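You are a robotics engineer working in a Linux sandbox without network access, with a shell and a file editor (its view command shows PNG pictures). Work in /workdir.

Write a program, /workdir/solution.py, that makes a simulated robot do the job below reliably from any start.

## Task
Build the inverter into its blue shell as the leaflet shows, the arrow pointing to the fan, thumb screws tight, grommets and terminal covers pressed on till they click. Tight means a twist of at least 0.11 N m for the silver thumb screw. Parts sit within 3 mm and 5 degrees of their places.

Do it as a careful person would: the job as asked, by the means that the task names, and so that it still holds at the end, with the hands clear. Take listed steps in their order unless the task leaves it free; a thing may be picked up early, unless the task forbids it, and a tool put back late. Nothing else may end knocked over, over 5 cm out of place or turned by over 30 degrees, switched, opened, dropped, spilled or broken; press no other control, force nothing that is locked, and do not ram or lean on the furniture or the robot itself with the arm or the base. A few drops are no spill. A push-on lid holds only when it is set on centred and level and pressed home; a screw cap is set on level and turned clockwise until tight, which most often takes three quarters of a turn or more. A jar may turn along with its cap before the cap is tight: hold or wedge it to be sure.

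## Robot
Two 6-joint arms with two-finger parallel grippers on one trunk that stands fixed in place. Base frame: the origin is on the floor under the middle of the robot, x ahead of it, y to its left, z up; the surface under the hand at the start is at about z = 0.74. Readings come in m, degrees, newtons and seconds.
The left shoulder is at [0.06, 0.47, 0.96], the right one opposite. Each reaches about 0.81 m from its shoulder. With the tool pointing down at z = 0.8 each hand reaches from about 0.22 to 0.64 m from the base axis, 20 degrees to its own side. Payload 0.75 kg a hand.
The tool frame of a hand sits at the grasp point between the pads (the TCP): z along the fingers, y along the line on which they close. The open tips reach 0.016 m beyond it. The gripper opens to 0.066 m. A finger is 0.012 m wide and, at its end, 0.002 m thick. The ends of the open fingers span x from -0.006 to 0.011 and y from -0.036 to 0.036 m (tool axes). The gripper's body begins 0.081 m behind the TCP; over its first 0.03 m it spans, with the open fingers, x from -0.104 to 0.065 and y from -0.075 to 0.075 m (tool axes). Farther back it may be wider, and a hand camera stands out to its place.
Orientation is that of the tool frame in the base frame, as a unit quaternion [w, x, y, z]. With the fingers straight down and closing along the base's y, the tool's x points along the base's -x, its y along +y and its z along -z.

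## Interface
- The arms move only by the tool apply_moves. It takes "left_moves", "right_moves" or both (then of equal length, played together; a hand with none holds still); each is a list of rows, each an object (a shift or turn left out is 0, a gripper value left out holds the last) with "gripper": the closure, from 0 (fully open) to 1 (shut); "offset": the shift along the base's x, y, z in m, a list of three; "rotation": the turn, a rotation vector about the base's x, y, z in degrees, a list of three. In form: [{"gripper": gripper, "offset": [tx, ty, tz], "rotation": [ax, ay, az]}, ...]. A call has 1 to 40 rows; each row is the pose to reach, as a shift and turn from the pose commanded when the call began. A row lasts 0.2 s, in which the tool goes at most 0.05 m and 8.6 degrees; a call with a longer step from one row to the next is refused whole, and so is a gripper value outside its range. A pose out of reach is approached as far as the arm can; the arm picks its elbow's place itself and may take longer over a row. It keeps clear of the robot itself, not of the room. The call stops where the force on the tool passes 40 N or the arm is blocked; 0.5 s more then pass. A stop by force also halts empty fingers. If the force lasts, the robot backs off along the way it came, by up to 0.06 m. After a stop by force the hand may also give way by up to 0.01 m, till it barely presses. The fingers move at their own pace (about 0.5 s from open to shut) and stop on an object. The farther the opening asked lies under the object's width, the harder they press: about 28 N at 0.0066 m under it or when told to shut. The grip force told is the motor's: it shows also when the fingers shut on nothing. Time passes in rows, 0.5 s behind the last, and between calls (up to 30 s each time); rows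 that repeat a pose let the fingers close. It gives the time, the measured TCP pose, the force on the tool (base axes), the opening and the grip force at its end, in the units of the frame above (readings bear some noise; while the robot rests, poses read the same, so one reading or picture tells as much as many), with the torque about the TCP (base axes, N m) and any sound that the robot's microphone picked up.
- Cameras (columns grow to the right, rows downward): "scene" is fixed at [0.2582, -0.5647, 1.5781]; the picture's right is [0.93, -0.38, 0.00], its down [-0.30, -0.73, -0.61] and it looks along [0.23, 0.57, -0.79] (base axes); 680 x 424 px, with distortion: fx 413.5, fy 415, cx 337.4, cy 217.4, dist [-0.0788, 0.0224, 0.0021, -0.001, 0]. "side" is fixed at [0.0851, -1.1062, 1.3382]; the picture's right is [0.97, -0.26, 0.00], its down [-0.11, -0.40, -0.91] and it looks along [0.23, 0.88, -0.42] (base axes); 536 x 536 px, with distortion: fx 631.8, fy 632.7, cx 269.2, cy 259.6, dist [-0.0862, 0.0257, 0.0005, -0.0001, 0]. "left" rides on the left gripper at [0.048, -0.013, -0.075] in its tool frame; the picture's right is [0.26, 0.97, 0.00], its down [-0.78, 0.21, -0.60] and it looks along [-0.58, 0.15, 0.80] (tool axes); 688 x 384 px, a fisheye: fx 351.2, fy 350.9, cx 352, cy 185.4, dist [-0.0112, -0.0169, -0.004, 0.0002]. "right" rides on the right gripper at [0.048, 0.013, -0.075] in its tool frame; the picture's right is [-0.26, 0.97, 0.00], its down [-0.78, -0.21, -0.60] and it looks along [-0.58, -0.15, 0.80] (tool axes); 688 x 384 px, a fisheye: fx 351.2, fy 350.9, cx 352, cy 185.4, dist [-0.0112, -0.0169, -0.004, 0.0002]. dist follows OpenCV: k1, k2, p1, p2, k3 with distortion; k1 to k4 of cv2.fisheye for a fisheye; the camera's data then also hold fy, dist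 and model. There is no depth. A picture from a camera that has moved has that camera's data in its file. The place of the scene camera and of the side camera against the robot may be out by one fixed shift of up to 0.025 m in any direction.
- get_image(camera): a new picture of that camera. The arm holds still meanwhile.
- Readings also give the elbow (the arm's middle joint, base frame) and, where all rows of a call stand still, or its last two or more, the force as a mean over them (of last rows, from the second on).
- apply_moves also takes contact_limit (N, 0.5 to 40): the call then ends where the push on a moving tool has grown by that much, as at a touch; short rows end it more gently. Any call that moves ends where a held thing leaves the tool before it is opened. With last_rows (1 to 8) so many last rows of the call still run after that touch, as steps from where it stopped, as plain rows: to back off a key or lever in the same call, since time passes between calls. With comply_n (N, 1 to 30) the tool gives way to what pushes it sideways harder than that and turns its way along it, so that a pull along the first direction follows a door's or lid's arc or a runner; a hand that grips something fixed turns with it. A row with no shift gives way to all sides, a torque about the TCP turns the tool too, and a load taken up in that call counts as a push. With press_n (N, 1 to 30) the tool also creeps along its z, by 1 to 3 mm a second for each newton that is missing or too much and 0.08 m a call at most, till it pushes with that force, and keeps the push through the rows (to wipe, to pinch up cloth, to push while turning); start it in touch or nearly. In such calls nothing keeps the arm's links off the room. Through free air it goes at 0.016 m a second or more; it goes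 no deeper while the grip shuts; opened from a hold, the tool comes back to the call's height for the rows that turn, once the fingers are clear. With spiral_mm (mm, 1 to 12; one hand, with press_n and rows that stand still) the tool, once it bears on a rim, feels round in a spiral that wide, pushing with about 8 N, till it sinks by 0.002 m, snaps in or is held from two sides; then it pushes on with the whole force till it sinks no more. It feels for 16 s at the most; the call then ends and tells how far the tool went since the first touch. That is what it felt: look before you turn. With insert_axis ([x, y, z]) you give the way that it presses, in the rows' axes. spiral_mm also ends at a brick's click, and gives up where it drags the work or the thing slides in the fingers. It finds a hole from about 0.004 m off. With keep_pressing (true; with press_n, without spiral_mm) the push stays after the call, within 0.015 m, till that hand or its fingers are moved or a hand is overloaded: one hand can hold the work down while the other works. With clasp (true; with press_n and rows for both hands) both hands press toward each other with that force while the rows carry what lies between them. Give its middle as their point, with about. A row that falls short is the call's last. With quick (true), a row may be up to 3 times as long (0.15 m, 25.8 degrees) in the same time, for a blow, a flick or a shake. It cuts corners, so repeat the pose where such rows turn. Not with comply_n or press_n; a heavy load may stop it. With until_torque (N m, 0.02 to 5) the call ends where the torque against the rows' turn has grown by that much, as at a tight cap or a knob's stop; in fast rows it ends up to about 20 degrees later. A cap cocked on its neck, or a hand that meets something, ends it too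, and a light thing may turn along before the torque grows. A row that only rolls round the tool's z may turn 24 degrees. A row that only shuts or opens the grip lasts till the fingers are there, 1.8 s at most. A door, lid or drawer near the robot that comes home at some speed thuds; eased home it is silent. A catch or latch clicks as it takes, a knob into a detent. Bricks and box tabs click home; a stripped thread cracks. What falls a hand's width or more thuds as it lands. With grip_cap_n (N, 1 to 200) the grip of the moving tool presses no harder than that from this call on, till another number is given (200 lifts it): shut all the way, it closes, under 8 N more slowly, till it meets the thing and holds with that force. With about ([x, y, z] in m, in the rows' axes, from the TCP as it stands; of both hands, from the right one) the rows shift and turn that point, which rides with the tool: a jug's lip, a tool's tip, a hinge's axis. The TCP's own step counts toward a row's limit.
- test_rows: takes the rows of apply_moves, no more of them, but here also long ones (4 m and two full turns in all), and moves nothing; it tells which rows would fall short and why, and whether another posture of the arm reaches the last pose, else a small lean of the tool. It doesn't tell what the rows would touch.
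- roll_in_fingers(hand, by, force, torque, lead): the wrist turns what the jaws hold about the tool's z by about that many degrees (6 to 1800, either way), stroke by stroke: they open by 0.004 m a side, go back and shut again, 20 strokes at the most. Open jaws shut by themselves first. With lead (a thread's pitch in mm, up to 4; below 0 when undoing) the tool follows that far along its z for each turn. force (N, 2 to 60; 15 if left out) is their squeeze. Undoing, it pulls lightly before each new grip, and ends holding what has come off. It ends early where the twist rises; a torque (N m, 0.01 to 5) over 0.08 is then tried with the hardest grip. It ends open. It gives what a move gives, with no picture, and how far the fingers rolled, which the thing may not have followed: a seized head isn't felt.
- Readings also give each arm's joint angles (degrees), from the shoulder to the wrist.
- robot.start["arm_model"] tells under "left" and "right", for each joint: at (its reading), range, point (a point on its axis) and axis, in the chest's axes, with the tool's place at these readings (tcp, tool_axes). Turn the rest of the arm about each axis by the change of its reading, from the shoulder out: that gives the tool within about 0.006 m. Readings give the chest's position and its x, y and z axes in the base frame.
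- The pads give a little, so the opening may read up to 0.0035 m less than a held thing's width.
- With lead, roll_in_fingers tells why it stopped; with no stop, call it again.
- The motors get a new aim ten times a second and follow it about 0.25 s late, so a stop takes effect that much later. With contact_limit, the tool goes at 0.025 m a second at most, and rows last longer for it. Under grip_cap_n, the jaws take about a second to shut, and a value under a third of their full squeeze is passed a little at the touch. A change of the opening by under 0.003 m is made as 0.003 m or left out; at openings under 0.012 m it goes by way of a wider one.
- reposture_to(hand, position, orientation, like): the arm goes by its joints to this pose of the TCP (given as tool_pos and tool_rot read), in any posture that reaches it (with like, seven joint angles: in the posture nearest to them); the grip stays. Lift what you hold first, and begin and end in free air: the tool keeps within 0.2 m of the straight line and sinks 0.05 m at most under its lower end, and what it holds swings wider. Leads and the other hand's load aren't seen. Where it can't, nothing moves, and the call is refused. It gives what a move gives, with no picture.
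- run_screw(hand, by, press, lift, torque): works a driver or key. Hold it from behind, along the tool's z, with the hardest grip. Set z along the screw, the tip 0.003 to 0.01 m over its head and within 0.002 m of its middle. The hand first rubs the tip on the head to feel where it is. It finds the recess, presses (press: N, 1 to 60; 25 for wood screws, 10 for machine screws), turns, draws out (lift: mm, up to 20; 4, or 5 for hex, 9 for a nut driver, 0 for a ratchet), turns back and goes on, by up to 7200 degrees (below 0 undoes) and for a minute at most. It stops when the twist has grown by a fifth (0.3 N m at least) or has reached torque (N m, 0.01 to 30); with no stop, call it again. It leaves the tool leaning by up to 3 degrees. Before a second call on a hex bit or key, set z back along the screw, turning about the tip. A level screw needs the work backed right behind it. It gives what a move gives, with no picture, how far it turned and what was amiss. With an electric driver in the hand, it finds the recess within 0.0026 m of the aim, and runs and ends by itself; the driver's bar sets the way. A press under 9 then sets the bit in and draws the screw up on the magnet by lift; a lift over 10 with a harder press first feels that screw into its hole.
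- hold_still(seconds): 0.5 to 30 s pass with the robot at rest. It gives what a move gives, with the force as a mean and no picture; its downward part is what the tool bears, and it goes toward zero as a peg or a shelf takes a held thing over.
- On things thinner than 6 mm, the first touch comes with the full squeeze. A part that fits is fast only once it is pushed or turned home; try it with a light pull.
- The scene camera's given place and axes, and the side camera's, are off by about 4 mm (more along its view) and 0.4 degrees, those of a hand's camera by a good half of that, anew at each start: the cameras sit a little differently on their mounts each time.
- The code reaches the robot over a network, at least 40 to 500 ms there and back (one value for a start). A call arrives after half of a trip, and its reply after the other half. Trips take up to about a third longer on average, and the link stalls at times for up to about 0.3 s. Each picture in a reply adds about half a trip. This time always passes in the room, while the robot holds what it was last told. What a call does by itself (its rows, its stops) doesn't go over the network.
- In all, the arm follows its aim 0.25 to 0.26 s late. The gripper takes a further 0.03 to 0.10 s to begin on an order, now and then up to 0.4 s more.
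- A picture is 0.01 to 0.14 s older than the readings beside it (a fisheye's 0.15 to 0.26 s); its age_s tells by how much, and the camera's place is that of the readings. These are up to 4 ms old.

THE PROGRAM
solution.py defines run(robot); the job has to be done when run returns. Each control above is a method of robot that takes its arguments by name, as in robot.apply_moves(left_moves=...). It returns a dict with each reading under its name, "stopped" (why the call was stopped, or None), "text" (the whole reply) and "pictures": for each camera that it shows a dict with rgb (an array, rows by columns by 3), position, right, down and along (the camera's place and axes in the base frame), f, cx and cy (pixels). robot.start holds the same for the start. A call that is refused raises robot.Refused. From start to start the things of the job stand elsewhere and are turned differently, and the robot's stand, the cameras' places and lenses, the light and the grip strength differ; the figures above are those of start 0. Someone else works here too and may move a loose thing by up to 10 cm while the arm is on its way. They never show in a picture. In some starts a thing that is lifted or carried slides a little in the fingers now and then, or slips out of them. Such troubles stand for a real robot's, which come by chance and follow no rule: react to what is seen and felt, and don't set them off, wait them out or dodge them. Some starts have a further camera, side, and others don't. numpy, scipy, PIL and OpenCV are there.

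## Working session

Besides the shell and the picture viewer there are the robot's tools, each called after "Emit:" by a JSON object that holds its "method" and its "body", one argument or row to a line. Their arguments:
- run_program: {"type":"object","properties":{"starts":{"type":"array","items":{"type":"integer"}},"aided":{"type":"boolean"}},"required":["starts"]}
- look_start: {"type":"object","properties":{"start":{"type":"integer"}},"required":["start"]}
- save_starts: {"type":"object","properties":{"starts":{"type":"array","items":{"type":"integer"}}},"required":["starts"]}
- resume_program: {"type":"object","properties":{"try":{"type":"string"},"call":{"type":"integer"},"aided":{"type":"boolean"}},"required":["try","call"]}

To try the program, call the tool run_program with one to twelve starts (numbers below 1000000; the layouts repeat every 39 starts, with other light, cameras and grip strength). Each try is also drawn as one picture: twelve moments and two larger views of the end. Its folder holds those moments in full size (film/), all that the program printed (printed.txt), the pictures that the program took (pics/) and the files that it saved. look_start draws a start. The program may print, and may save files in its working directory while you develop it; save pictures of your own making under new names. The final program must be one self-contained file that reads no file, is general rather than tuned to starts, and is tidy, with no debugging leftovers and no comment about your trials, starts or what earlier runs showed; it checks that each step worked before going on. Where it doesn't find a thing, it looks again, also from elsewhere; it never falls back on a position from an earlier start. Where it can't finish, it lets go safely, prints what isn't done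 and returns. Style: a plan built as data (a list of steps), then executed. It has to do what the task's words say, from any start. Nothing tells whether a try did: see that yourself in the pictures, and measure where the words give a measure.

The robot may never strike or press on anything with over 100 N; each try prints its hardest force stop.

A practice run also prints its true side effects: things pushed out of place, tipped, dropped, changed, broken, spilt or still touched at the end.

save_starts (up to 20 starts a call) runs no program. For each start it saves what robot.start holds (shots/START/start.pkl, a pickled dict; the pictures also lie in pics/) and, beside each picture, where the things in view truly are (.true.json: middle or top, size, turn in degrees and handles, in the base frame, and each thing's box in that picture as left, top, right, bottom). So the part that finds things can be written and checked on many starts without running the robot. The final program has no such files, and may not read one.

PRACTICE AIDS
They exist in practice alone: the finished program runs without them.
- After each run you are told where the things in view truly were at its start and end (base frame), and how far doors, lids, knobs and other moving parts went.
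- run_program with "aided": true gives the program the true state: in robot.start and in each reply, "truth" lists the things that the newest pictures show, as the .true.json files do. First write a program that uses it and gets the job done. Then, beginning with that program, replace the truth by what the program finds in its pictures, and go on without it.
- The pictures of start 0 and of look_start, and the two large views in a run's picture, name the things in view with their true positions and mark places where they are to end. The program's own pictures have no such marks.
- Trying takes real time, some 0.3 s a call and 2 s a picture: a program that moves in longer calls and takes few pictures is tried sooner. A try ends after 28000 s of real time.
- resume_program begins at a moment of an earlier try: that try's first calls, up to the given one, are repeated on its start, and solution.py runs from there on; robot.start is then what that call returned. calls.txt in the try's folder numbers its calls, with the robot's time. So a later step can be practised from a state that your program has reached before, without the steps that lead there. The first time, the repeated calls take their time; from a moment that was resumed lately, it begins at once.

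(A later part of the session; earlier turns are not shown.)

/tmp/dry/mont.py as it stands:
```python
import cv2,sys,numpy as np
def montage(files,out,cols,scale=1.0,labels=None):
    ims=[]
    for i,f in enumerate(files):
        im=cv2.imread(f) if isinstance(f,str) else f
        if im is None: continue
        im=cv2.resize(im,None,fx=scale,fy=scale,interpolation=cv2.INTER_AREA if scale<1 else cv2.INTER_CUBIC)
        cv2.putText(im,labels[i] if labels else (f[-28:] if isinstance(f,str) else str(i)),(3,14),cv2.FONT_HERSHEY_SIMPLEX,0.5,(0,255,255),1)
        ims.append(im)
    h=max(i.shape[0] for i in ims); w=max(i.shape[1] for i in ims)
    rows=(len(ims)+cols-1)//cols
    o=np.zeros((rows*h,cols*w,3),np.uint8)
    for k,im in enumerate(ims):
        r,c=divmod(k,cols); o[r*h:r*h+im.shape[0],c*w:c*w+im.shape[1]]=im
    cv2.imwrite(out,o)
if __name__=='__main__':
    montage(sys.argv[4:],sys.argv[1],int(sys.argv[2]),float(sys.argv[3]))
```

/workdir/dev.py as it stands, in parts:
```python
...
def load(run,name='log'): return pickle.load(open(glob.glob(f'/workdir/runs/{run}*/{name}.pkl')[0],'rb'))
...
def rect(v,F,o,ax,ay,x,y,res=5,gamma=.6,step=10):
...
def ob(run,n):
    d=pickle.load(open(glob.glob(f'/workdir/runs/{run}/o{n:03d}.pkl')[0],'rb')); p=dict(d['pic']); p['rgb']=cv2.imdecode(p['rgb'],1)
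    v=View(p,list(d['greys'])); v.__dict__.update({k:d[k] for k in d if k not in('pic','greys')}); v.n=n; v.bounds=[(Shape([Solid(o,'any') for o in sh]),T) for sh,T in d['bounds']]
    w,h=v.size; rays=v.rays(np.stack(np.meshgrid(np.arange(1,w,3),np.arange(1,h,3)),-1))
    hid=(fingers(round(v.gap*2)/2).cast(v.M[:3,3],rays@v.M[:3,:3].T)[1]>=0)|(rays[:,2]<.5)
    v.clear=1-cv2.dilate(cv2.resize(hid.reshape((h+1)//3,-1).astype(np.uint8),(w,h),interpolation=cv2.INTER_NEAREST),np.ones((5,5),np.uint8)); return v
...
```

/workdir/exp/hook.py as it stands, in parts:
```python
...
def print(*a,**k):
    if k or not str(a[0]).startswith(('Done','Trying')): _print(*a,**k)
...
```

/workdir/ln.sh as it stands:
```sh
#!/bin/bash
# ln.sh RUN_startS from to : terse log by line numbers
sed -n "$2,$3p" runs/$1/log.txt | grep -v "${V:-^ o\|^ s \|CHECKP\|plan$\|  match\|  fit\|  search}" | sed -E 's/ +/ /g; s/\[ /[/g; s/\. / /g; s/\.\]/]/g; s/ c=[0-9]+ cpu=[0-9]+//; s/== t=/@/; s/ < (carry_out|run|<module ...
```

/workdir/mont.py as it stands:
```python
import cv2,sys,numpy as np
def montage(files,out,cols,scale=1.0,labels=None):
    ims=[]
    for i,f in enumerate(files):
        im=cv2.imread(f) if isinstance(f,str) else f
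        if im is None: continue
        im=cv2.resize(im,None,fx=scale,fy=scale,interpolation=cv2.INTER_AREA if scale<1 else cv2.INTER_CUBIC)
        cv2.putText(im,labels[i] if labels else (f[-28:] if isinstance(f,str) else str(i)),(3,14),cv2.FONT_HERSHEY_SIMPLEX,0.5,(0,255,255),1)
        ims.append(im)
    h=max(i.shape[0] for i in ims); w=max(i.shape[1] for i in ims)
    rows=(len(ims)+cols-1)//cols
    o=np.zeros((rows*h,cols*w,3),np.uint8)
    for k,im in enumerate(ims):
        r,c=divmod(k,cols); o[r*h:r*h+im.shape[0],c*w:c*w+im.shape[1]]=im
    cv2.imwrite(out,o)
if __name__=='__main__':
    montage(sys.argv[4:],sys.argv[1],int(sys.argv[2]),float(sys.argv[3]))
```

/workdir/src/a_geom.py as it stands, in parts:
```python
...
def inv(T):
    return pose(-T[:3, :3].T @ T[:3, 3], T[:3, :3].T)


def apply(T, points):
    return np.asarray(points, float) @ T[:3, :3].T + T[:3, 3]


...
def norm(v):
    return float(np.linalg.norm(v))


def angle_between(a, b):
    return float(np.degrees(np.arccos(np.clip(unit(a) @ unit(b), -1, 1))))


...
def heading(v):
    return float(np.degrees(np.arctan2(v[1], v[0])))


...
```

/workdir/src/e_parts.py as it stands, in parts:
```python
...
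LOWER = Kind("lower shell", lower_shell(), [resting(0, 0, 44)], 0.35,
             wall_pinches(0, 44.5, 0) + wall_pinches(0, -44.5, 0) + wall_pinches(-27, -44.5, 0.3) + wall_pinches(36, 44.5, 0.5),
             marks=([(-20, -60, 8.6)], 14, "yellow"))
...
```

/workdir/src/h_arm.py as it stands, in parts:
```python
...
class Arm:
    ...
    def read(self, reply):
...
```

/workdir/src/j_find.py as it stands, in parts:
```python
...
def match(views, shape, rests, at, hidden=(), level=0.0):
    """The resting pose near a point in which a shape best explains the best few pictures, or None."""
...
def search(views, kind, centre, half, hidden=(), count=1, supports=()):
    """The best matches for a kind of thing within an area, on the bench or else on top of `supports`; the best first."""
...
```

View /workdir/v/see.png

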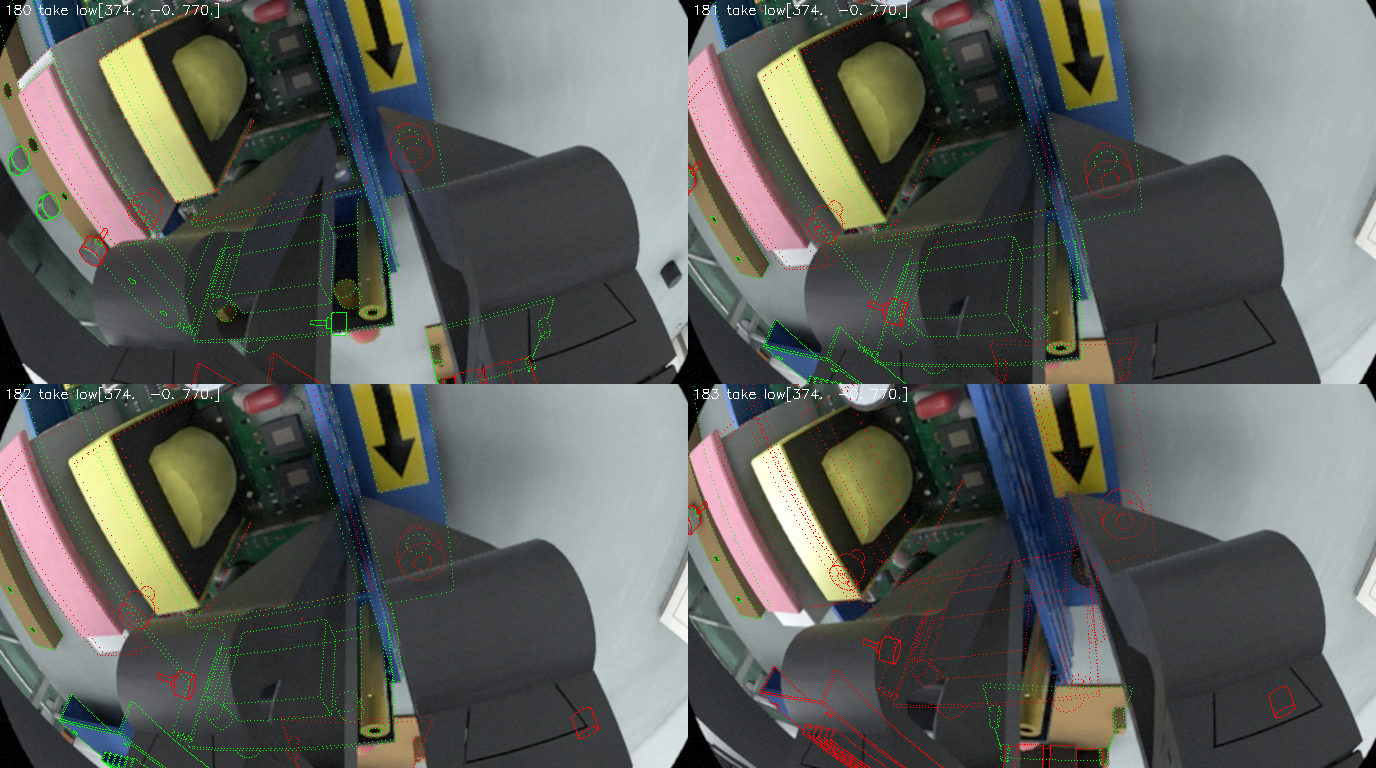

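```bash
cd /workdir && sed -n 30,60p dev.py | cut -c1-220; grep -n "take board" -A3 runs/040_start{12,14,25,33}/log.txt | grep " o[0-9]" | cut -c1-90
```

```text
    return im
def tune(make,params,obs,fixed=(),rounds=(4,3,2,2),prior=1.0,verbose=True):
    """obs: list of dict(view,T,spread[,guess,extra]); joint fit of the dims and each pose (Schur)"""
    P=dict(params); names=[k for k in P if k not in fixed]; P0=dict(P)
    for o in obs: o.setdefault('guess',o['T'].copy())
    for reach in rounds:
        H=np.eye(len(names))/prior**2/25; b=np.array([P0[k]-P[k] for k in names])/prior**2/25; cov=[]
        sh=make(**P); S=sh.samples; D=[]
        for k in names:
            s2=make(**{**P,k:P[k]+0.01}); d=np.zeros((len(S),3))
            for si,(a,c) in enumerate(zip(sh.solids,s2.solids)):
                dc=(c.corners-a.corners)/0.01
                if not np.abs(dc).max()>1e-9 or not a.drawn: continue
                rows=np.flatnonzero(S[:,13]==si); j=0
                for e in a.edges:
                    cnt=max(1,round(norm(e[1]-e[0])/sh.spacing)); t=((np.arange(cnt)+.5)/cnt)[:,None]
                    i0=np.abs(a.corners-e[0]).sum(1).argmin(); i1=np.abs(a.corners-e[1]).sum(1).argmin()
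                    d[rows[j:j+cnt]]=dc[i0]*(1-t)+dc[i1]*t; j+=cnt
            D.append(d)
        D=np.array(D)
        for o in obs:
            v=o['view']
            f=fit_shape(v,sh,o['guess'],o['spread'],(reach,),start=o['T'],hidden_by=o.get('hid',())); o['T']=f.T; o['cover']=f.cover; cov.append(f.cover)
            sa=inv(v.T)@f.T; e=find_edges(v,sh,sa,reach,[(a,inv(v.T)@b_) for a,b_ in o.get('hid',())])
            if len(e.index)<6: continue
            miss,J=edge_misfit(v,sa,e); sc=max(.6,reach/3); w=e.weights/(1+(miss/sc)**2)**2
            Jd=np.einsum('knj,nj->nk',D[:,e.index],J[:,:3])
            pr=np.linalg.inv(o['spread']); A=pr+J.T@(w[:,None]*J); B=J.T@(w[:,None]*Jd); g=J.T@(w*miss)-pr@twist(inv(o['guess'])@f.T)
            H+=Jd.T@(w[:,None]*Jd)-B.T@np.linalg.solve(A,B); b+=Jd.T@(w*miss)-B.T@np.linalg.solve(A,g)
        st=np.linalg.solve(H,b)
        for k,s in zip(names,st): P[k]+=s
runs/040_start12/log.txt-400- o142 l board:0.40/0.7 low:0.78/0.8 stand:0.98/0.7 | 
runs/040_start12/log.txt-401- o143 l board:0.41/0.3 low:0.71/0.3 stand:0.97/0.4 | 
runs/040_start14/log.txt-352- o133 l board:0.55/0.5 low:0.60/1.7 | 
runs/040_start14/log.txt-353- o134 l board:0.56/0.1 | 
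runs/040_start25/log.txt-312- o110 l board:0.41/0.6 stand:0.98/0.8 pad:0.80/0.9 | scr2:0.2
runs/040_start25/log.txt-313- o111 l board:0.45/0.5 stand:0.97/0.5 pad:0.73/0.4 | scr2:0.2
runs/040_start33/log.txt-330- o114 l board:0.43/0.4 low:0.73/0.7 stand:0.92/0.9 pad:0.92/0
runs/040_start33/log.txt-331- o115 l board:0.46/0.3 low:0.73/0.2 stand:0.93/0.3 pad:0.94/0
```

```bash
cd /workdir && grep -n "def ob\b\|def ob(" -A14 dev.py | cut -c1-200 | head -30; cat > /tmp/x.py <<'EOF'
from dev import *
C=[]
for d in sorted(glob.glob('runs/040_start*')):
    for f in sorted(glob.glob(d+'/o*.pkl'))[:140]:
        o=pickle.load(open(f,'rb')); 
        for i in o['fits']:
            nm,T=o['things'][i]
            if nm=='circuit board' and o['load'] is None:
                e=apply(inv(T),o['T'][:3,3]); a=angle_between(apply(T,[0,0,0])-o['T'][:3,3],o['T'][:3,2])
                if a<28 and norm(e)<.3: C.append((d[5:],int(f[-7:-4]),e*1e3,a,T))
for c in C: print(c[0],c[1],c[2].round(),round(c[3]))
pickle.dump(C,open('/tmp/C.pkl','wb'))
EOF
PYTHONPATH=$PYTHONPATH:. python /tmp/x.py | awk '{printf "%s | ",$0}' | sed 's/040_start//g; s/  */ /g' | cut -c1-2500
```

```text
94:def ob(run,n):
95-    d=pickle.load(open(glob.glob(f'/workdir/runs/{run}/o{n:03d}.pkl')[0],'rb')); p=dict(d['pic']); p['rgb']=cv2.imdecode(p['rgb'],1)
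96-    v=View(p,list(d['greys'])); v.__dict__.update({k:d[k] for k in d if k not in('pic','greys')}); v.n=n; v.bounds=[(Shape([Solid(o,'any') for o in sh]),T) for sh,T in d['bounds']]
97-    w,h=v.size; rays=v.rays(np.stack(np.meshgrid(np.arange(1,w,3),np.arange(1,h,3)),-1))
98-    hid=(fingers(round(v.gap*2)/2).cast(v.M[:3,3],rays@v.M[:3,:3].T)[1]>=0)|(rays[:,2]<.5)
99-    v.clear=1-cv2.dilate(cv2.resize(hid.reshape((h+1)//3,-1).astype(np.uint8),(w,h),interpolation=cv2.INTER_NEAREST),np.ones((5,5),np.uint8)); return v
100-def drawn(v,scale=1.0,bare=False):
101-    im=cv2.resize((255*(v.rgb[:,:,::-1]/255.)**.75).astype(np.uint8),None,fx=scale,fy=scale,interpolation=cv2.INTER_CUBIC)
102-    for k in [] if bare else v.fits+v.missed:
103-        n,T=v.things[k]; shape=KINDS[n].shape; col=(0,0,255) if k in v.missed else (0,255,255) if k==v.load else (0,255,0)
104-        Tc=inv(v.T)@T; P=apply(Tc,shape.samples[shape.outline(inv(Tc)[:3,3]),:3]); uv=((v.pixels(P[P[:,2]>.01])+.5)*scale).astype(int)
105-        uv=uv[(uv>=0).all(1)&(uv<im.shape[1::-1]).all(1)]; im[uv[:,1],uv[:,0]]=col
106-    return im
12 38 [156. 15. 157.] 28 | 14 33 [ 24. 91. 247.] 6 | 21 114 [ -9. -47. 168.] 24 | 21 115 [ -8. -48. 142.] 21 | 25 31 [134. -16. 157.] 27 | 25 95 [ 92. 88. 150.] 26 | 25 110 [ -9. -51. 163.] 22 | 25 111 [ -9. -52. 138.] 19 | 25 119 [ -7. -52. 161.] 21 | 25 127 [-66. 14. 180.] 20 | 29 24 [ 38. -84. 157.] 23 | 29 103 [ 28. -140. 143.] 8 | 29 104 [ 27. -140. 118.] 14 | 29 114 [ 99. 83. 149.] 19 | 29 115 [100. 84. 125.] 22 | 29 122 [ -9. -49. 164.] 22 | 29 123 [-10. -48. 138.] 21 | 29 133 [ -6. -51. 157.] 22 | 3 103 [ 23. 67. 248.] 4 | 33 114 [-33. 40. 160.] 21 | 33 115 [-33. 41. 133.] 19 | 33 125 [-34. 40. 155.] 21 | 33 140 [-70. 23. 170.] 21 | 37 92 [ 94. 92. 145.] 19 | 37 93 [ 96. 90.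 120.] 21 | 37 107 [-12. -15. 167.] 21 | 37 108 [-11. -21. 142.] 18 | 37 134 [ 42. 53. 230.] 10 | 7 108 [-13. -17. 172.] 20 | 7 109 [-12. -24. 148.] 18 | 7 119 [-12. -17. 169.] 21 | 7 122 [ 11. 31. 269.] 10 | 
```

```bash
cd /workdir && cat > /tmp/x.py <<'EOF'
from dev import *
C={(c[0][9:],c[1]):c for c in pickle.load(open('/tmp/C.pkl','rb'))}
ims=[]
for key in [('25',111),('29',104),('33',115),('37',93)]:
    c=C[key]; v=ob(c[0],c[1]); ims.append(rect(v,c[4],(0,0,3.1),(1,0,0),(0,1,0),(-95,95),(-52,52),res=3.7))
cv2.imwrite('v/see.png',np.vstack([np.hstack(ims[:2]),np.hstack(ims[2:])]))
EOF
PYTHONPATH=$PYTHONPATH:. python /tmp/x.py
```

```text
(no output)
```

View /workdir/v/see.png

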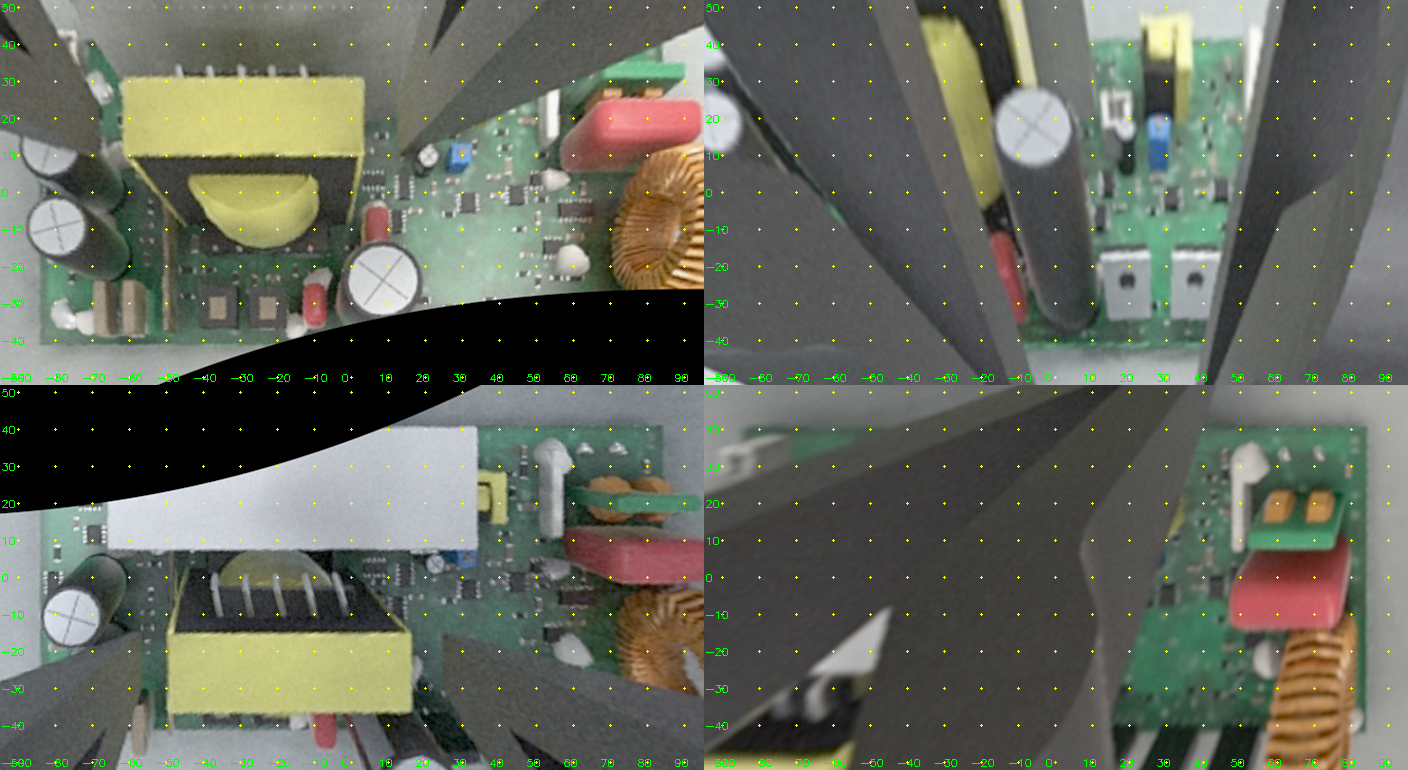

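```bash
cd /workdir && V="^ s \|CHECKP\|plan$" W=150 ./ln.sh 040_start3 775 802; echo; V="^ s \|CHECKP\|plan$" W=150 ./ln.sh 040_start37 697 712;  V="^ s \|CHECKP\|plan$" W=150 ./ln.sh 040_start37 730 739
```

```text
 o289 l low:0.57/0.5 strip:0.66/0.4 fan:0.65/0.4 | board:0.00(152) pad:0.00(22) gro2:0.00(22)
 o290 l low:0.69/0.7 strip:0.60/0.4 fan:0.43/2.6 | board:0.00(159) pad:0.00(26) gro2:0.00(21) gro3:0.05(94)
 o291 l low:0.68/0.5 strip:0.64/0.1 fan:0.47/1.4 | board:0.00(162) pad:0.00(27) gro2:0.00(24) gro3:0.03(95)
 o292 l low:0.43/0.6 strip:0.63/0.2 rack:0.68/0.1 | board:0.17(361) fan:0.05(135) pad:0.00(120) gro1:0.00(22) gro2:0.00(22) gro3:0.11(89)
 slid low[453 -35 770] y107 t0 true[447 -23 769] y107 t0
@1939 take out[524 -267 771] y1 t6 right tilt 20 w 24.1 q [21.2 61.8 42 4.6 98.1 21.3]
 o293 r out:0.59/0.1 up:0.76/0.5 rack:0.48/0.1 blk:0.90/0.3 | low:0.13(67) fan:0.00(90) gro0:0.00(47)
 o294 r out:0.57/0.4 up:0.86/0.8 blk:0.74/0.3 | low:0.00(47) rack:0.30(66) fan:0.00(59)
 shut 23.9 [0.6 -0.3 0.8 0.1 0.1 0 ] out[524 -267 771] y1 t6 true[520 -270 770] y0 t87
 o295 r out:0.49/0.7 up:0.63/0.6 rack:0.62/0.5 blk:0.88/0.5 | low:0.00(61) fan:0.05(94)
 inhand 23.6 [2.9 -0.6 -0.6 -0.5 -4.5 -0.7]
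@1965 bring out to seat [419.7 71.9 743.1] q [60.3 59.8 47.2 -17.9 58.5 -129.4]
 o296 r out:0.53/0.1 strip:0.67/0.0 stand:0.83/0.2 | low:0.16(180) board:0.14(398) fan:0.02(44) pad:0.00(96)
 o297 r out:0.56/0.6 strip:0.73/0.2 stand:0.83/0.4 | low:0.19(406) board:0.15(345) fan:0.00(34) pad:0.00(74) gro0:0.00(23) gro1:0.00(44)
 o298 r out:0.57/0.0 strip:0.71/0.1 stand:0.83/0.0 | low:0.18(405) board:0.15(346) fan:0.00(32) pad:0.00(74) gro0:0.00(23) gro1:0.00(44)
 entered 0.0266 [-6.5 -6.8 60.1 -1.7 -0.1 0.7] F [-10.3 -17 -1.9] gap 23.6
 rub 2 from 56.6 [1.2 0.3 53.2 0.2 -0.2 0.5] F [-4.1 -7.8 4 ] gap 23.6
 o299 r out:0.58/1.1 strip:0.65/0.4 stand:0.84/1.0 | low:0.32(317) board:0.17(344) fan:0.00(34) pad:0.00(72) gro1:0.00(26)
 rub 3.5 from 54.3 [1.1 1.2 43 0.6 -0.4 0.5] F [-4.4 -7.4 4.6] gap 23.6
 rub 5 from 43.3 [5.7 0.6 32.3 0.7 -1.2 0.4] F [-13.4 -19.5 4.7] gap 23.6
 o300 r out:0.34/1.5 strip:0.66/0.6 stand:0.92/0.7 | low:0.08(194) board:0.13(313) fan:0.00(17) pad:0.00(83) gro1:0.00(59)
 TROUBLE ("a place is out of the right arm's reach",) @ reach < rub < rub < sink < work_in < insert < set_in
@2008 put back out [-5 -0.9 -0.4 -1.4 11.1 -0.4]
@2008 bring out to bench [524.5 -276.4 744 ] q [22.5 50 63.2 1.7 78.1 21.6]

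 o272 l low:0.82/0.4 strip:0.94/0.4 gro0:0.84/0.3 | board:0.18(298) pad:0.12(50) scr1:0.05(43)
 shut 2.7 [-1.2 -1.2 1.9 -0.2 0.7 0.1] low[466 81 770] y-89 t0 true[463 83 769] y-89 t0
 o273 l strip:1.00/0.4 red:0.82/0.5 | low:0.10(103) board:0.03(213) pad:0.00(35) gro0:0.00(32)
 o274 l strip:0.98/0.5 red:0.82/0.7 | low:0.09(103) board:0.02(216) pad:0.00(36) gro0:0.00(34)
 !! 1738.0 left hand out of reach, approached as far as the arm can: row 1 (row 1: the arm can't take that pose from this posture; short by 0.0 m and 
 TROUBLE ("the left hand was kept back by the robot's own limits",) @ play < grip < slide < stand_case
 o275 l strip:1.00/0.3 rack:0.58/0.4 out:0.56/0.4 | low:0.08(554) board:0.06(574) fan:0.00(115) pad:0.05(150) gro0:0.37(90) gro1:0.50(26) gro2:0.00(71
@1747 slide to [0.5 0.1] -75 2
@1747 take low[492 94 770] y-79 t0 left tilt 0 w 3 q [43.4 48.4 70.2 -1.1 62.7 -38.1]
 o276 l strip:1.00/0.6 rack:0.83/1.0 | low:0.08(297) board:0.04(300) out:0.13(47) pad:0.11(57) gro0:0.08(60) gro1:0.50(22)
 TROUBLE ('the lower shell is not where it was',) @ sight < close_in < slide < stand_case
@1760 seek low
 o277 l strip:1.00/0.8 rack:0.49/0.4 out:0.57/0.4 scr2:0.57/0.9 | 
@1813 slide to [0.5 0.1] -75 3
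@1813 take low[487 80 770] y-95 t0 left tilt 0 w 3 q [41.6 46 75 -1.2 60.2 -55.5]
 o283 l low:0.84/0.9 strip:0.99/0.3 gro0:0.85/0.8 gro3:0.95/0.5 | board:0.13(313) fan:0.22(103) pad:0.25(24) gro1:0.48(27)
 o284 l low:0.81/0.2 strip:1.00/0.2 fan:0.32/0.2 gro0:0.92/0.3 gro3:0.88/0.2 | board:0.08(241) gro1:0.40(30)
 shut 2.7 [-3 -3.9 9.4 -0.7 0.6 -0.3] low[487 80 770] y-95 t0 true[484 83 769] y-94 t0
 o285 l strip:0.98/0.3 red:0.96/0.3 | low:0.06(117) board:0.03(234) fan:0.10(79) gro0:0.08(62) gro3:0.04(67)
 o286 l strip:0.61/0.8 rack:0.68/3.1 | low:0.08(283) board:0.10(372) pad:0.00(61) gro0:0.23(57)
 TROUBLE ('the lower shell is not where it was',) @ sight < slide < stand_case
@1854 seek low
```

```bash
cd /workdir && cat src/d_fit.py | sed -n 1,141p
```

```text
# ---------------------------------------------------------------- fitting a shape to a picture

Edges = namedtuple("Edges", "points normals targets weights bold")
Fit = namedtuple("Fit", "T cover seen spread")


def in_sight(view, P, hidden_by):
    """Which of some points in the camera's frame show in the picture, given (shape, pose) pairs there that may hide them."""
    uv = view.pixels(P)
    seen = (P[:, 2] > 0.01) & ((uv > 3) & (uv < view.size - 4)).all(axis=1)
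    for other, T in hidden_by:
        seen &= other.cast(inv(T)[:3, 3], unit(P) @ T[:3, :3])[0] > np.linalg.norm(P, axis=1) - MM
    return seen


def changes(colour):
    """How fast the colour changes along lines of pixels, where that is at a peak, and by what part of a pixel the peak lies off."""
    change = np.linalg.norm(colour[:, 2:] - colour[:, :-2], axis=2)
    before, here, after = change[:, :-2], change[:, 1:-1], change[:, 2:]
    return here * (here >= before) * (here > after), np.clip(0.5 * (after - before) / np.maximum(2 * here - before - after, 1e-6), -0.5, 0.5)


def find_rim(view, face, seen_as, reach, hidden_by=()):
    """Find a face's rim as the first edge that is met from its plain side."""
    P = apply(seen_as, face.rim)
    uv = view.pixels(P)
    along, spokes = (np.roll(uv, -1, axis=0) - np.roll(uv, 1, axis=0)) / 2, uv - uv.mean(axis=0)
    normals = unit(along[:, ::-1] * (1, -1))
    sizes = (spokes * normals).sum(axis=1)
    normals *= np.sign(sizes)[:, None] * (-1 if face.hole else 1)
    steps = np.arange(-int(np.clip(0.8 * np.abs(sizes).min() + 20 * face.hole, 3, reach + 5)), reach + 4)
    line = uv[:, None] + steps[:, None] * normals[:, None]
    peaks, fine = changes(np.mean([view.sample(view.colour, line + k * along[:, None]) for k in (-1, 0, 1)], axis=0))
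    peaks *= peaks > np.maximum(view.grain + 0.02, 0.15 * peaks.max(axis=1, keepdims=True))
    first = np.arange(len(uv)), (peaks > 0).argmax(axis=1)
    targets = uv + (steps[2:-2][first[1]] + fine[first])[:, None] * normals
    keep = in_sight(view, P, hidden_by)
    return Edges(face.rim[keep], normals[keep], targets[keep], np.tanh(peaks[first] / 0.1)[keep], np.ones(keep.sum(), bool))


def find_edges(view, shape, seen_as, reach, hidden_by=()):
    """Search `reach` pixels to both sides of each visible edge of a shape, whose pose in the camera's frame is `seen_as`."""
    eye = inv(seen_as)[:3, 3]
    index = shape.outline(eye)
    P = apply(seen_as, shape.samples[index, :3])
    uv = view.pixels(P)
    along = view.pixels(P + 0.1 * MM * shape.samples[index, 3:6] @ seen_as[:3, :3].T) - uv
    normals = unit(along[:, ::-1] * (1, -1))
    keep = in_sight(view, P, hidden_by)
    if keep.any():
        keep[keep] = view.sample(view.clear, uv[keep])[0] > 0
    index, uv, normals = index[keep], uv[keep], normals[keep]
    if not len(index):
        return Edges(P[:0], normals, uv, np.zeros(0), np.zeros(0, bool))

    (far_a, a, face_a), (far_b, b, face_b) = (
        shape.cast(eye, view.rays(uv + side * normals) @ seen_as[:3, :3]) for side in (-1.5, 1.5))
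    paint_a, paint_b = shape.paints[a], shape.paints[b]
    bold = paint_a != paint_b
    creased = (a >= 0) & ((face_a * face_b).sum(axis=1) < 0.85) & (reach <= 2)
    keep = bold | creased
    index, uv, normals, paint_a, paint_b, bold = (x[keep] for x in (index, uv, normals, paint_a, paint_b, bold))
    if not len(index):
        return Edges(P[:0], normals, uv, np.zeros(0), bold)

    steps = np.arange(-reach - 2, reach + 3)
    line = uv[:, None] + steps[:, None] * normals[:, None]
    faint = shape.paints[0] == "silver"
    colour = np.mean([view.sample(view.colour, line + k * normals[:, None, ::-1] * (1, -1)) for k in ((-2, 0, 2) if faint else (0,))], axis=0)
    clear = view.sample(view.clear, line) > 0
    peaks, fine = changes(colour)
    score = np.tanh((peaks - 1.5 * view.grain) / 0.05 if faint else peaks / 0.12) * ((peaks > 0) & clear[:, :-4] & clear[:, 4:])
    if faint:
        outward = (np.int8(paint_b == "") - (paint_a == ""))[:, None]
        score *= 1 - 0.6 * np.abs(outward) * view.sample(view.shows("silver"), line[:, 2:-2] + 6 * (outward * normals)[:, None]) / 255
    for paint in set(paint_a[bold]) | set(paint_b[bold]):
        if paint:
            like = likeness(paint, colour)
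            for own, other, inner, outer in ((paint_a, paint_b, like[:, :-4], like[:, 4:]), (paint_b, paint_a, like[:, 4:], like[:, :-4])):
                rows = bold & (own == paint)
                score[rows] *= inner[rows]
                rows &= (other == "") & (paint not in ("silver", "any"))
                score[rows] *= 1 - 0.85 * outer[rows]
    best = (score * np.exp(-0.5 * (steps[2:-2] / (reach + 0.5)) ** 2)).argmax(axis=1)
    pick = np.arange(len(index)), best
    targets = uv + (steps[2:-2][best] + fine[pick])[:, None] * normals
    weights = np.where(score[pick] > 0.12, score[pick], 0) * np.where(bold, 1.0, 0.3)
    return Edges(shape.samples[index, :3], normals, targets, weights, bold)


def edge_misfit(view, seen_as, edges):
    """How far each edge lies off in pixels, and how that changes with a twist of the shape."""
    P = apply(seen_as, edges.points)
    uv = view.pixels(P)
    pull = np.stack([((view.pixels(P + 1e-5 * axis) - uv) * edges.normals).sum(axis=1)
                     for axis in seen_as[:3, :3].T], axis=1) / 1e-5
    return ((edges.targets - uv) * edges.normals).sum(axis=1), np.c_[pull, np.cross(edges.points, pull)]


def fit_shape(view, shape, guess, spread, reaches=(14, 10, 6, 4, 2, 2), hidden_by=(), start=None):
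    """Fit a shape's pose (base frame) to a picture, given a guess and its covariance in the shape's frame."""
    to_camera = inv(view.T)
    hidden_by = [(other, to_camera @ T) for other, T in hidden_by]
    expected = to_camera @ guess
    seen_as = expected if start is None else to_camera @ start
    prior = information = np.linalg.inv(spread)
    cover, seen, round_face = 0, 0, isinstance(shape, Face)
    for reach in reaches:
        edges = (find_rim if round_face else find_edges)(view, shape, seen_as, reach, hidden_by)
        seen = int(edges.bold.sum())
        if (edges.weights > 0).sum() < 6:
            return Fit(view.T @ seen_as, 0.0, seen, spread)
        for scale in (max(0.5, reach / 2), max(0.5, reach / 4), max(0.5, reach / 6)):
            miss, J = edge_misfit(view, seen_as, edges)
            w = edges.weights / (1 + (miss / scale) ** 2) ** 2 / (1 + scale ** 2)
            information = prior + J.T @ (w[:, None] * J)
            step = np.linalg.solve(information, J.T @ (w * miss) - prior @ twist(inv(expected) @ seen_as))
            seen_as = seen_as @ untwist(step)
        cover = float(((np.abs(miss) < max(1.0 + 0.3 * round_face, reach / 3)) & (edges.weights > 0) & edges.bold).sum()) / max(seen, 1)
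    return Fit(view.T @ seen_as, cover, seen, np.linalg.inv(information))


def find_bore(view, hole, expected):
    """Where the bore of a brass post lies under a hole of the upper shell: a shift from the pose of the hole's mouth."""
    step, eye = 0.2 * MM, apply(inv(hole), view.T[:3, 3])
    grid = np.stack(np.meshgrid(*[np.arange(-20, 21) * step] * 2, [0], indexing="ij"), -1)[:, :, 0]
    centres = grid[6:-6, 6:-6].reshape(-1, 1, 1, 3)

    def within(radius, depth, centre=0):
        return np.clip(0.5 + (radius * MM - np.linalg.norm((grid - depth * MM * eye / eye[2] - centre)[..., :2], axis=-1)) / step, 0, 1)

    window, blur = within(2.6, 0) * within(2.6, 2), norm(eye) / view.f[0] / step
    layers = np.stack(np.broadcast_arrays(window * (within(4.27, 2, centres) - within(2, 2, centres)), window, within(2.6, 0), 1.0), 1)
    layers = gaussian_filter(layers, (0, 0, blur, blur)).reshape(len(centres), 4, -1)
    red = view.sample(view.colour, view.project(apply(hole, grid)))[..., 0].ravel()
    shades = np.linalg.solve(layers @ layers.transpose(0, 2, 1) + 1e-3 * np.eye(4), (layers @ red)[..., None])
    miss = np.hypot(((shades * layers).sum(axis=1) - red).std(axis=1), 0.01) + (shades[:, 0, 0] < 0)
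    astray = np.linalg.norm((centres[:, 0, 0] - apply(inv(hole), expected))[:, :2], axis=1)
    return centres[np.argmin(30 * np.log(miss) + np.log1p((astray / MM) ** 2)), 0, 0]
```

```bash
cd /workdir && cat > /tmp/x.py <<'EOF'
from dev import *
import re
rows=[]
for d in sorted(glob.glob('runs/035_start*')+glob.glob('runs/040_start*')):
    L=open(d+'/log.txt').read().split('\n')
    for l in L:
        m=re.match(r' o(\d+) . (.*)\|(.*)',l)
        if not m: continue
        a=re.search(r'low:([\d.]+)/',m[2]); b=re.search(r'low:([\d.]+)\((\d+)',m[3])
        o=pickle.load(open(f'{d}/o{int(m[1]):03d}.pkl','rb')); tr=[t for t in o['truth'] if 'lower' in t['name']]
        th=dict(o['things']); T=th.get('lower shell')
        if T is None or T[2,3]<0 or not tr: continue
        err=(apply(T,LOWER.shape.middle)-tr[0]['centre'])[:2]*1e3; dy=(heading(T[:3,0])-tr[0]['yaw']+180)%360-180
        c=apply(T,LOWER.shape.middle); ang=angle_between(c-o['T'][:3,3],o['T'][:3,2]); dist=norm(c-o['T'][:3,3])
        up=th.get('upper shell'); closed=up is not None and norm((up-T)[:3,3])<.035
        rows.append((d[5:],int(m[1]),float(a[1]) if a else float(b[1]) if b else -1,bool(a),int(b[2]) if b else 0,norm(err),abs(dy),ang,dist,o['load'] is not None and o['things'][o['load']][0],o['note'],closed))
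pickle.dump(rows,open('/tmp/rows.pkl','wb'))
ov=[r for r in rows if r[7]<16 and .22<r[8]<.28 and not r[9]]
print('overview',' '.join(f'{r[2]:.2f}/{r[5]:.0f}{"c" if r[11] else ""}' for r in sorted(ov,key=lambda r:r[2])))
br=[r for r in rows if r[10].startswith('bring') and 'seat' in r[10]]
for k in set(r[9] for r in br):
    g=[r for r in br if r[9]==k and r[5]<8 and r[6]<2.5]; print(k,len(g),'missed',sum(not r[3] for r in g),'missed with seen>100',[(r[0][-7:],r[1],r[2],r[4]) for r in g if not r[3] and r[4]>100][:12],'pct',np.percentile([r[2] for r in g if r[3]],[1,10,50]))
EOF
PYTHONPATH=$PYTHONPATH:. python /tmp/x.py | cut -c1-900
```

```text
overview 0.08/14 0.12/16c 0.35/6c 0.40/5c 0.42/4 0.43/12c 0.43/4 0.44/6 0.44/3c 0.47/4 0.48/4 0.49/2c 0.50/4 0.51/7 0.52/2c 0.52/5c 0.52/4 0.54/6 0.54/6 0.56/30c 0.60/2c 0.60/2c 0.60/11c 0.60/30c 0.61/30c 0.62/5c 0.63/8c 0.65/4 0.66/4c 0.66/2c 0.67/11c 0.67/4c 0.68/25c 0.69/25c 0.69/3 0.70/4 0.70/4c 0.70/4 0.71/4c 0.71/4 0.71/3 0.72/4 0.72/3c 0.72/2c 0.73/4 0.73/1c 0.74/4 0.74/3c 0.74/5 0.74/3 0.74/4c 0.75/4 0.75/4 0.75/3c 0.75/7 0.75/4 0.75/3c 0.76/6 0.76/3 0.77/4 0.77/3 0.77/3 0.77/5c 0.77/5 0.77/7 0.77/3 0.77/2 0.78/2 0.78/2 0.78/3 0.78/2 0.78/6 0.78/6c 0.78/6 0.78/4 0.79/2 0.79/4 0.79/4 0.79/4 0.79/2 0.79/2c 0.79/2 0.79/1 0.79/6 0.79/3c 0.79/3 0.79/3 0.79/2 0.79/3 0.79/3 0.80/2c 0.80/8c 0.80/5c 0.80/2 0.80/2 0.80/2 0.80/5 0.80/1 0.80/5 0.80/6 0.80/6 0.81/2 0.81/1 0.81/3 0.81/3 0.81/4 0.81/4c 0.81/4c 0.81/2 0.81/2 0.81/5 0.81/6 0.81/2 0.81/3c 0.81/7 0.81/2 0.81/3 0.81/3c 0.81/4 0.81/4
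False 634 missed 27 missed with seen>100 [('_start1', 218, 0.6, 330), ('_start1', 280, 0.28, 112), ('_start1', 289, 0.4, 235), ('start33', 216, 0.4, 356)] pct [0.5  0.69 0.85]
red cover 21 missed 1 missed with seen>100 [('start21', 462, 0.37, 290)] pct [0.44 0.52 0.74]
thumb screw 233 missed 81 missed with seen>100 [('_start1', 272, 0.3, 140)] pct [0.48 0.66 0.85]
fan end 71 missed 0 missed with seen>100 [] pct [0.45 0.5  0.72]
liner 39 missed 0 missed with seen>100 [] pct [0.71 0.9  0.97]
thermal pad 46 missed 0 missed with seen>100 [] pct [0.71 0.77 0.81]
upper shell 99 missed 39 missed with seen>100 [] pct [0.54 0.78 1.  ]
outlet end 84 missed 0 missed with seen>100 [] pct [0.45 0.59 0.72]
black cover 18 missed 1 missed with seen>100 [('start25', 344, 0.39, 548)] pct [0.52 0.61 0.79]
circuit board 145 missed 1 missed with seen>100 [('_start1', 74, 0.35, 211)] pct [0.45 0.71 0.78]
grommet 240 missed 3 missed with seen>100 [('start33', 58, 0.23, 311), ('start33', 59, 0.27, 286), ('start37', 48, 0.32, 248)] pct [0.57 0.68 0.78]
```

```bash
cd /workdir && cat src/j_find.py
```

```text
# ---------------------------------------------------------------- finding things in pictures

Match = namedtuple("Match", "score gain T rest level")  # level: how high over the bench the thing's support is
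TELLING = ("yellow", "red", "copper", "brass")


def by_height(scenery):
    """The corners of each solid of some scenery, the lowest first."""
    return sorted((apply(T, solid.corners) for shape, T in scenery for solid in shape.solids), key=lambda corners: corners[:, 2].max())


class Chart:
    """A grid on a level of the base frame, onto which pictures are laid as if seen from above.

    `ground` is how high over the bench the support of what is looked for lies.
    """

    def __init__(self, centre, half, step, ground=0.0):
        self.step, self.level, self.ground = step, centre[2], ground
        x, y = (c + step * np.arange(-round(h / step), round(h / step) + 1) for c, h in zip(centre, np.ones(2) * half))
        self.points = np.stack([*np.meshgrid(x, y, indexing="ij"), np.full((len(x), len(y)), centre[2])], -1).astype(np.float32)

    def cells(self, points):
        return (points[..., :2] - self.points[0, 0, :2]) / self.step

    def lay(self, view, hidden=(), rim=3 * MM):
        """Where the grid falls in a picture, and what each cell is worth: less from afar, nothing where a `hidden` shape covers or shades it."""
        eye, uv, tops = view.T[:3, 3], view.project(self.points), np.full(self.points.shape[:2], -1, np.float32)
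        height = eye[2] - self.level
        for corners in by_height(hidden):
            rays = np.vstack([corners, corners * (1, 1, 0) + TABLE * Z]) - eye
            self.fill(tops, eye - rays * height / np.minimum(rays[:, 2:], -0.03), corners[:, 2].max() - TABLE)
        free = cv2.dilate(tops, np.ones((2 * round(rim / self.step) + 1,) * 2)) < self.ground - MM
        return uv, np.float32(view.sample(view.clear, uv) * free * (height ** 2 / ((self.points - eye) ** 2).sum(axis=-1)) ** 2)

    def fill(self, image, points, value):
        cv2.fillConvexPoly(image, cv2.convexHull(self.cells(points)[:, ::-1].round().astype(np.int32)), value)

    def drape(self, scenery):
        """Raise the grid by the height of the scenery, where that is broad enough to bear a part."""
        heights, broad = np.zeros(self.points.shape[:2], np.float32), np.ones((1 + 2 * round(4 * MM / self.step),) * 2)
        for corners in by_height(scenery):
            self.fill(heights, corners, corners[:, 2].max() - TABLE)
        self.ground = cv2.morphologyEx(cv2.morphologyEx(heights, cv2.MORPH_CLOSE, broad), cv2.MORPH_OPEN, broad)
        self.points[..., 2] += self.ground

    def blur(self, image, width):
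        return cv2.GaussianBlur(image, (0, 0), width / self.step)

    def share(self, views, paint, hidden=()):
        """How much of each cell has a paint, over all pictures."""
        total = weight = np.float32(0)
        for view in views:
            uv, worth = self.lay(view, hidden)
            if worth.max() > 0.05:
                total, weight = total + worth * view.sample(view.shows(paint), uv) / 255, weight + worth
        return total / (weight + 0.05) + np.zeros(self.points.shape[:2], np.float32)

    def peaks(self, image, apart, count):
        """The places of the highest values."""
        image, found = image.copy(), []
        for _ in range(count):
            i, j = np.unravel_index(image.argmax(), image.shape)
            if image[i, j] > 0.05:
                found.append(self.points[i, j].astype(float))
                cv2.circle(image, (int(j), int(i)), round(apart / self.step), 0, -1)
        return found


def evidence(view, paint, uv):
    """For (1) or against (-1) a paint at some pixels. Bare bench speaks against it most."""
    like, bench = (view.sample(view.shows(p), uv) / np.float32(255) for p in (paint, "bench"))
    return like - (1 - like) * (0.25 + 0.75 * bench)


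def match(views, shape, rests, at, hidden=(), level=0.0):
    """The resting pose near a point in which a shape best explains the best few pictures, or None."""
    step = float(np.clip(shape.radius / 18, 0.8 * MM, 5 * MM))
    margin = round((0.45 * shape.radius + 4 * MM) / step)
    chart = Chart(at, 1.25 * shape.radius + margin * step, step, level)
    inner = (slice(margin, -margin),) * 2
    laid = [(view, *chart.lay(view, hidden, 0)) for view in views if norm(view.T[:3, 3] - at) < 0.45]
    laid = [(view.T[:3, 3], worth, {p: worth * evidence(view, p, uv) for p in set(shape.paints) - {"", "any"}})
            for view, uv, worth in sorted(laid, key=lambda one: -one[2][inner].sum())[:3]]
    points, best = chart.points[inner], None
    for rest in rests if laid else ():
        for T in spins(np.eye(4), rest.turns):
            T = shift(at[0], at[1], TABLE + level) @ T @ rest.T
            T[:2, 3] += at[:2] - apply(T, shape.middle)[:2]
            gain, most = 0, 0
            for eye, worth, votes in laid:
                solid = shape.cast(apply(inv(T), eye), unit(points.reshape(-1, 3) - eye) @ T[:3, :3])[1]
                paints = shape.paints[solid].reshape(points.shape[:2])
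                stencils = {p: np.float32(paints == p) * (3 if p in TELLING and p != shape.paints[0] else 1) for p in votes}
                own = sum(cv2.matchTemplate(votes[p], stencils[p], cv2.TM_CCORR) for p in votes)
                gain = gain + (own + 3 * cv2.dilate(own, np.ones((2 * round(1.6 * MM / step) + 1,) * 2))) / 4
                most = most + cv2.matchTemplate(worth + np.float32(0.05), sum(stencils.values()), cv2.TM_CCORR)
            i, j = np.unravel_index(gain.argmax(), gain.shape)
            if best is None or gain[i, j] * step ** 2 > best.gain:
                best = Match(gain[i, j] / most[i, j], gain[i, j] * step ** 2, shift((i - margin) * step, (j - margin) * step) @ T, rest, level)
    return best


def without_lines(image, length):
    """An image less the straight streaks in it that are at least so many cells long."""
    streaks, half = 0, length // 2
    for angle in np.radians(np.arange(0, 180, 12)):
        end = np.round(half * np.array([np.cos(angle), np.sin(angle)])).astype(int)
        line = cv2.line(np.zeros((2 * half + 1,) * 2, np.uint8), (half - end).tolist(), (half + end).tolist(), 1)
        streaks = np.maximum(streaks, cv2.morphologyEx(image, cv2.MORPH_OPEN, line))
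    return image - streaks


def search(views, kind, centre, half, hidden=(), count=1, supports=()):
    """The best matches for a kind of thing within an area, on the bench or else on top of `supports`; the best first."""
    size, height, found = kind.shape.radius, TABLE + apply(kind.rests[0].T, kind.shape.middle)[2], []
    chart = Chart(np.r_[centre[:2], height], half, np.clip(size / 8, 1.5 * MM, 6 * MM))
    chart.drape(supports)
    share = chart.blur(chart.share(views, kind.shape.paints[0], hidden) * (chart.ground > 0 if supports else 1), size / 8)
    if kind.small:
        share = without_lines(share, round(3.5 * size / chart.step))
    share = chart.blur(cv2.morphologyEx(share, cv2.MORPH_OPEN, np.ones((1 + round(7 * MM / chart.step),) * 2)), size / 3)
    spots = chart.peaks(share, 1.2 * size, count + 1 + 3 * (size < 0.04))
    matches = [match(views, kind.shape, kind.rests, spot, hidden, round(spot[2] - height, 4)) for spot in spots]
    for one in sorted(filter(None, matches), key=lambda m: -m.gain * max(m.score, 0)):
        if all(norm((one.T - other.T)[:2, 3]) > 0.9 * size for other in found):
            found.append(one)
    return found


def largest_patch(mask):
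    count, labels, stats, _ = cv2.connectedComponentsWithStats(np.uint8(mask))
    return labels == 1 + stats[1:, cv2.CC_STAT_AREA].argmax() if count > 1 else None


def find_bounds(views):
    """Where the bench ends, as a flat shape of what lies round it, and where the leaflet stands; each with its pose."""
    chart = Chart((0.52, 0, TABLE), (0.38, 0.75), 4 * MM)
    top = largest_patch(cv2.morphologyEx(np.uint8(chart.share(views, "bench") > 0.5), cv2.MORPH_OPEN, np.ones((4, 4))))
    if top is None:
        raise Trouble("the bench is not to be seen")
    x, y = (np.where(top, chart.points[..., k], np.nan) / MM for k in (0, 1))
    near = np.percentile(np.nanmin(x[:, top.any(axis=0)], axis=0), 25)
    rows = y[top.any(axis=1)][3:90]
    right, left = np.percentile(np.nanmin(rows, axis=1), 8), np.percentile(np.nanmax(rows, axis=1), 85)
    bounds = [(Shape([box(*sides, (-1, 0), "any") for sides in (
        ((0, near), (-900, 900)), ((0, 1000), (-900, right)), ((0, 1000), (left, 900)))], 20.0), shift(z=TABLE))]
    paper = (chart.share(views, "paper", bounds) > 0.4) & (chart.points[..., 0] > near * MM + 0.3)
    paper = largest_patch(cv2.morphologyEx(np.uint8(paper), cv2.MORPH_CLOSE, np.ones((5, 5))))
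    if paper is not None and paper.sum() > 100:
        corners = cv2.approxPolyDP(cv2.convexHull(chart.points[paper][:, :2].copy()), 0.012, True)[:, 0]
        sides = [(a, b) for a, b in zip(corners, np.roll(corners, -1, axis=0)) if abs(wrap(heading(b - a) + 90)) < 30]
        for a, b in sorted(sides, key=lambda side: -norm(side[1] - side[0]))[:1]:
            bounds.append((leaflet(), flat(*(a + b) / 2, heading(b - a) + 90)))
    return bounds
```

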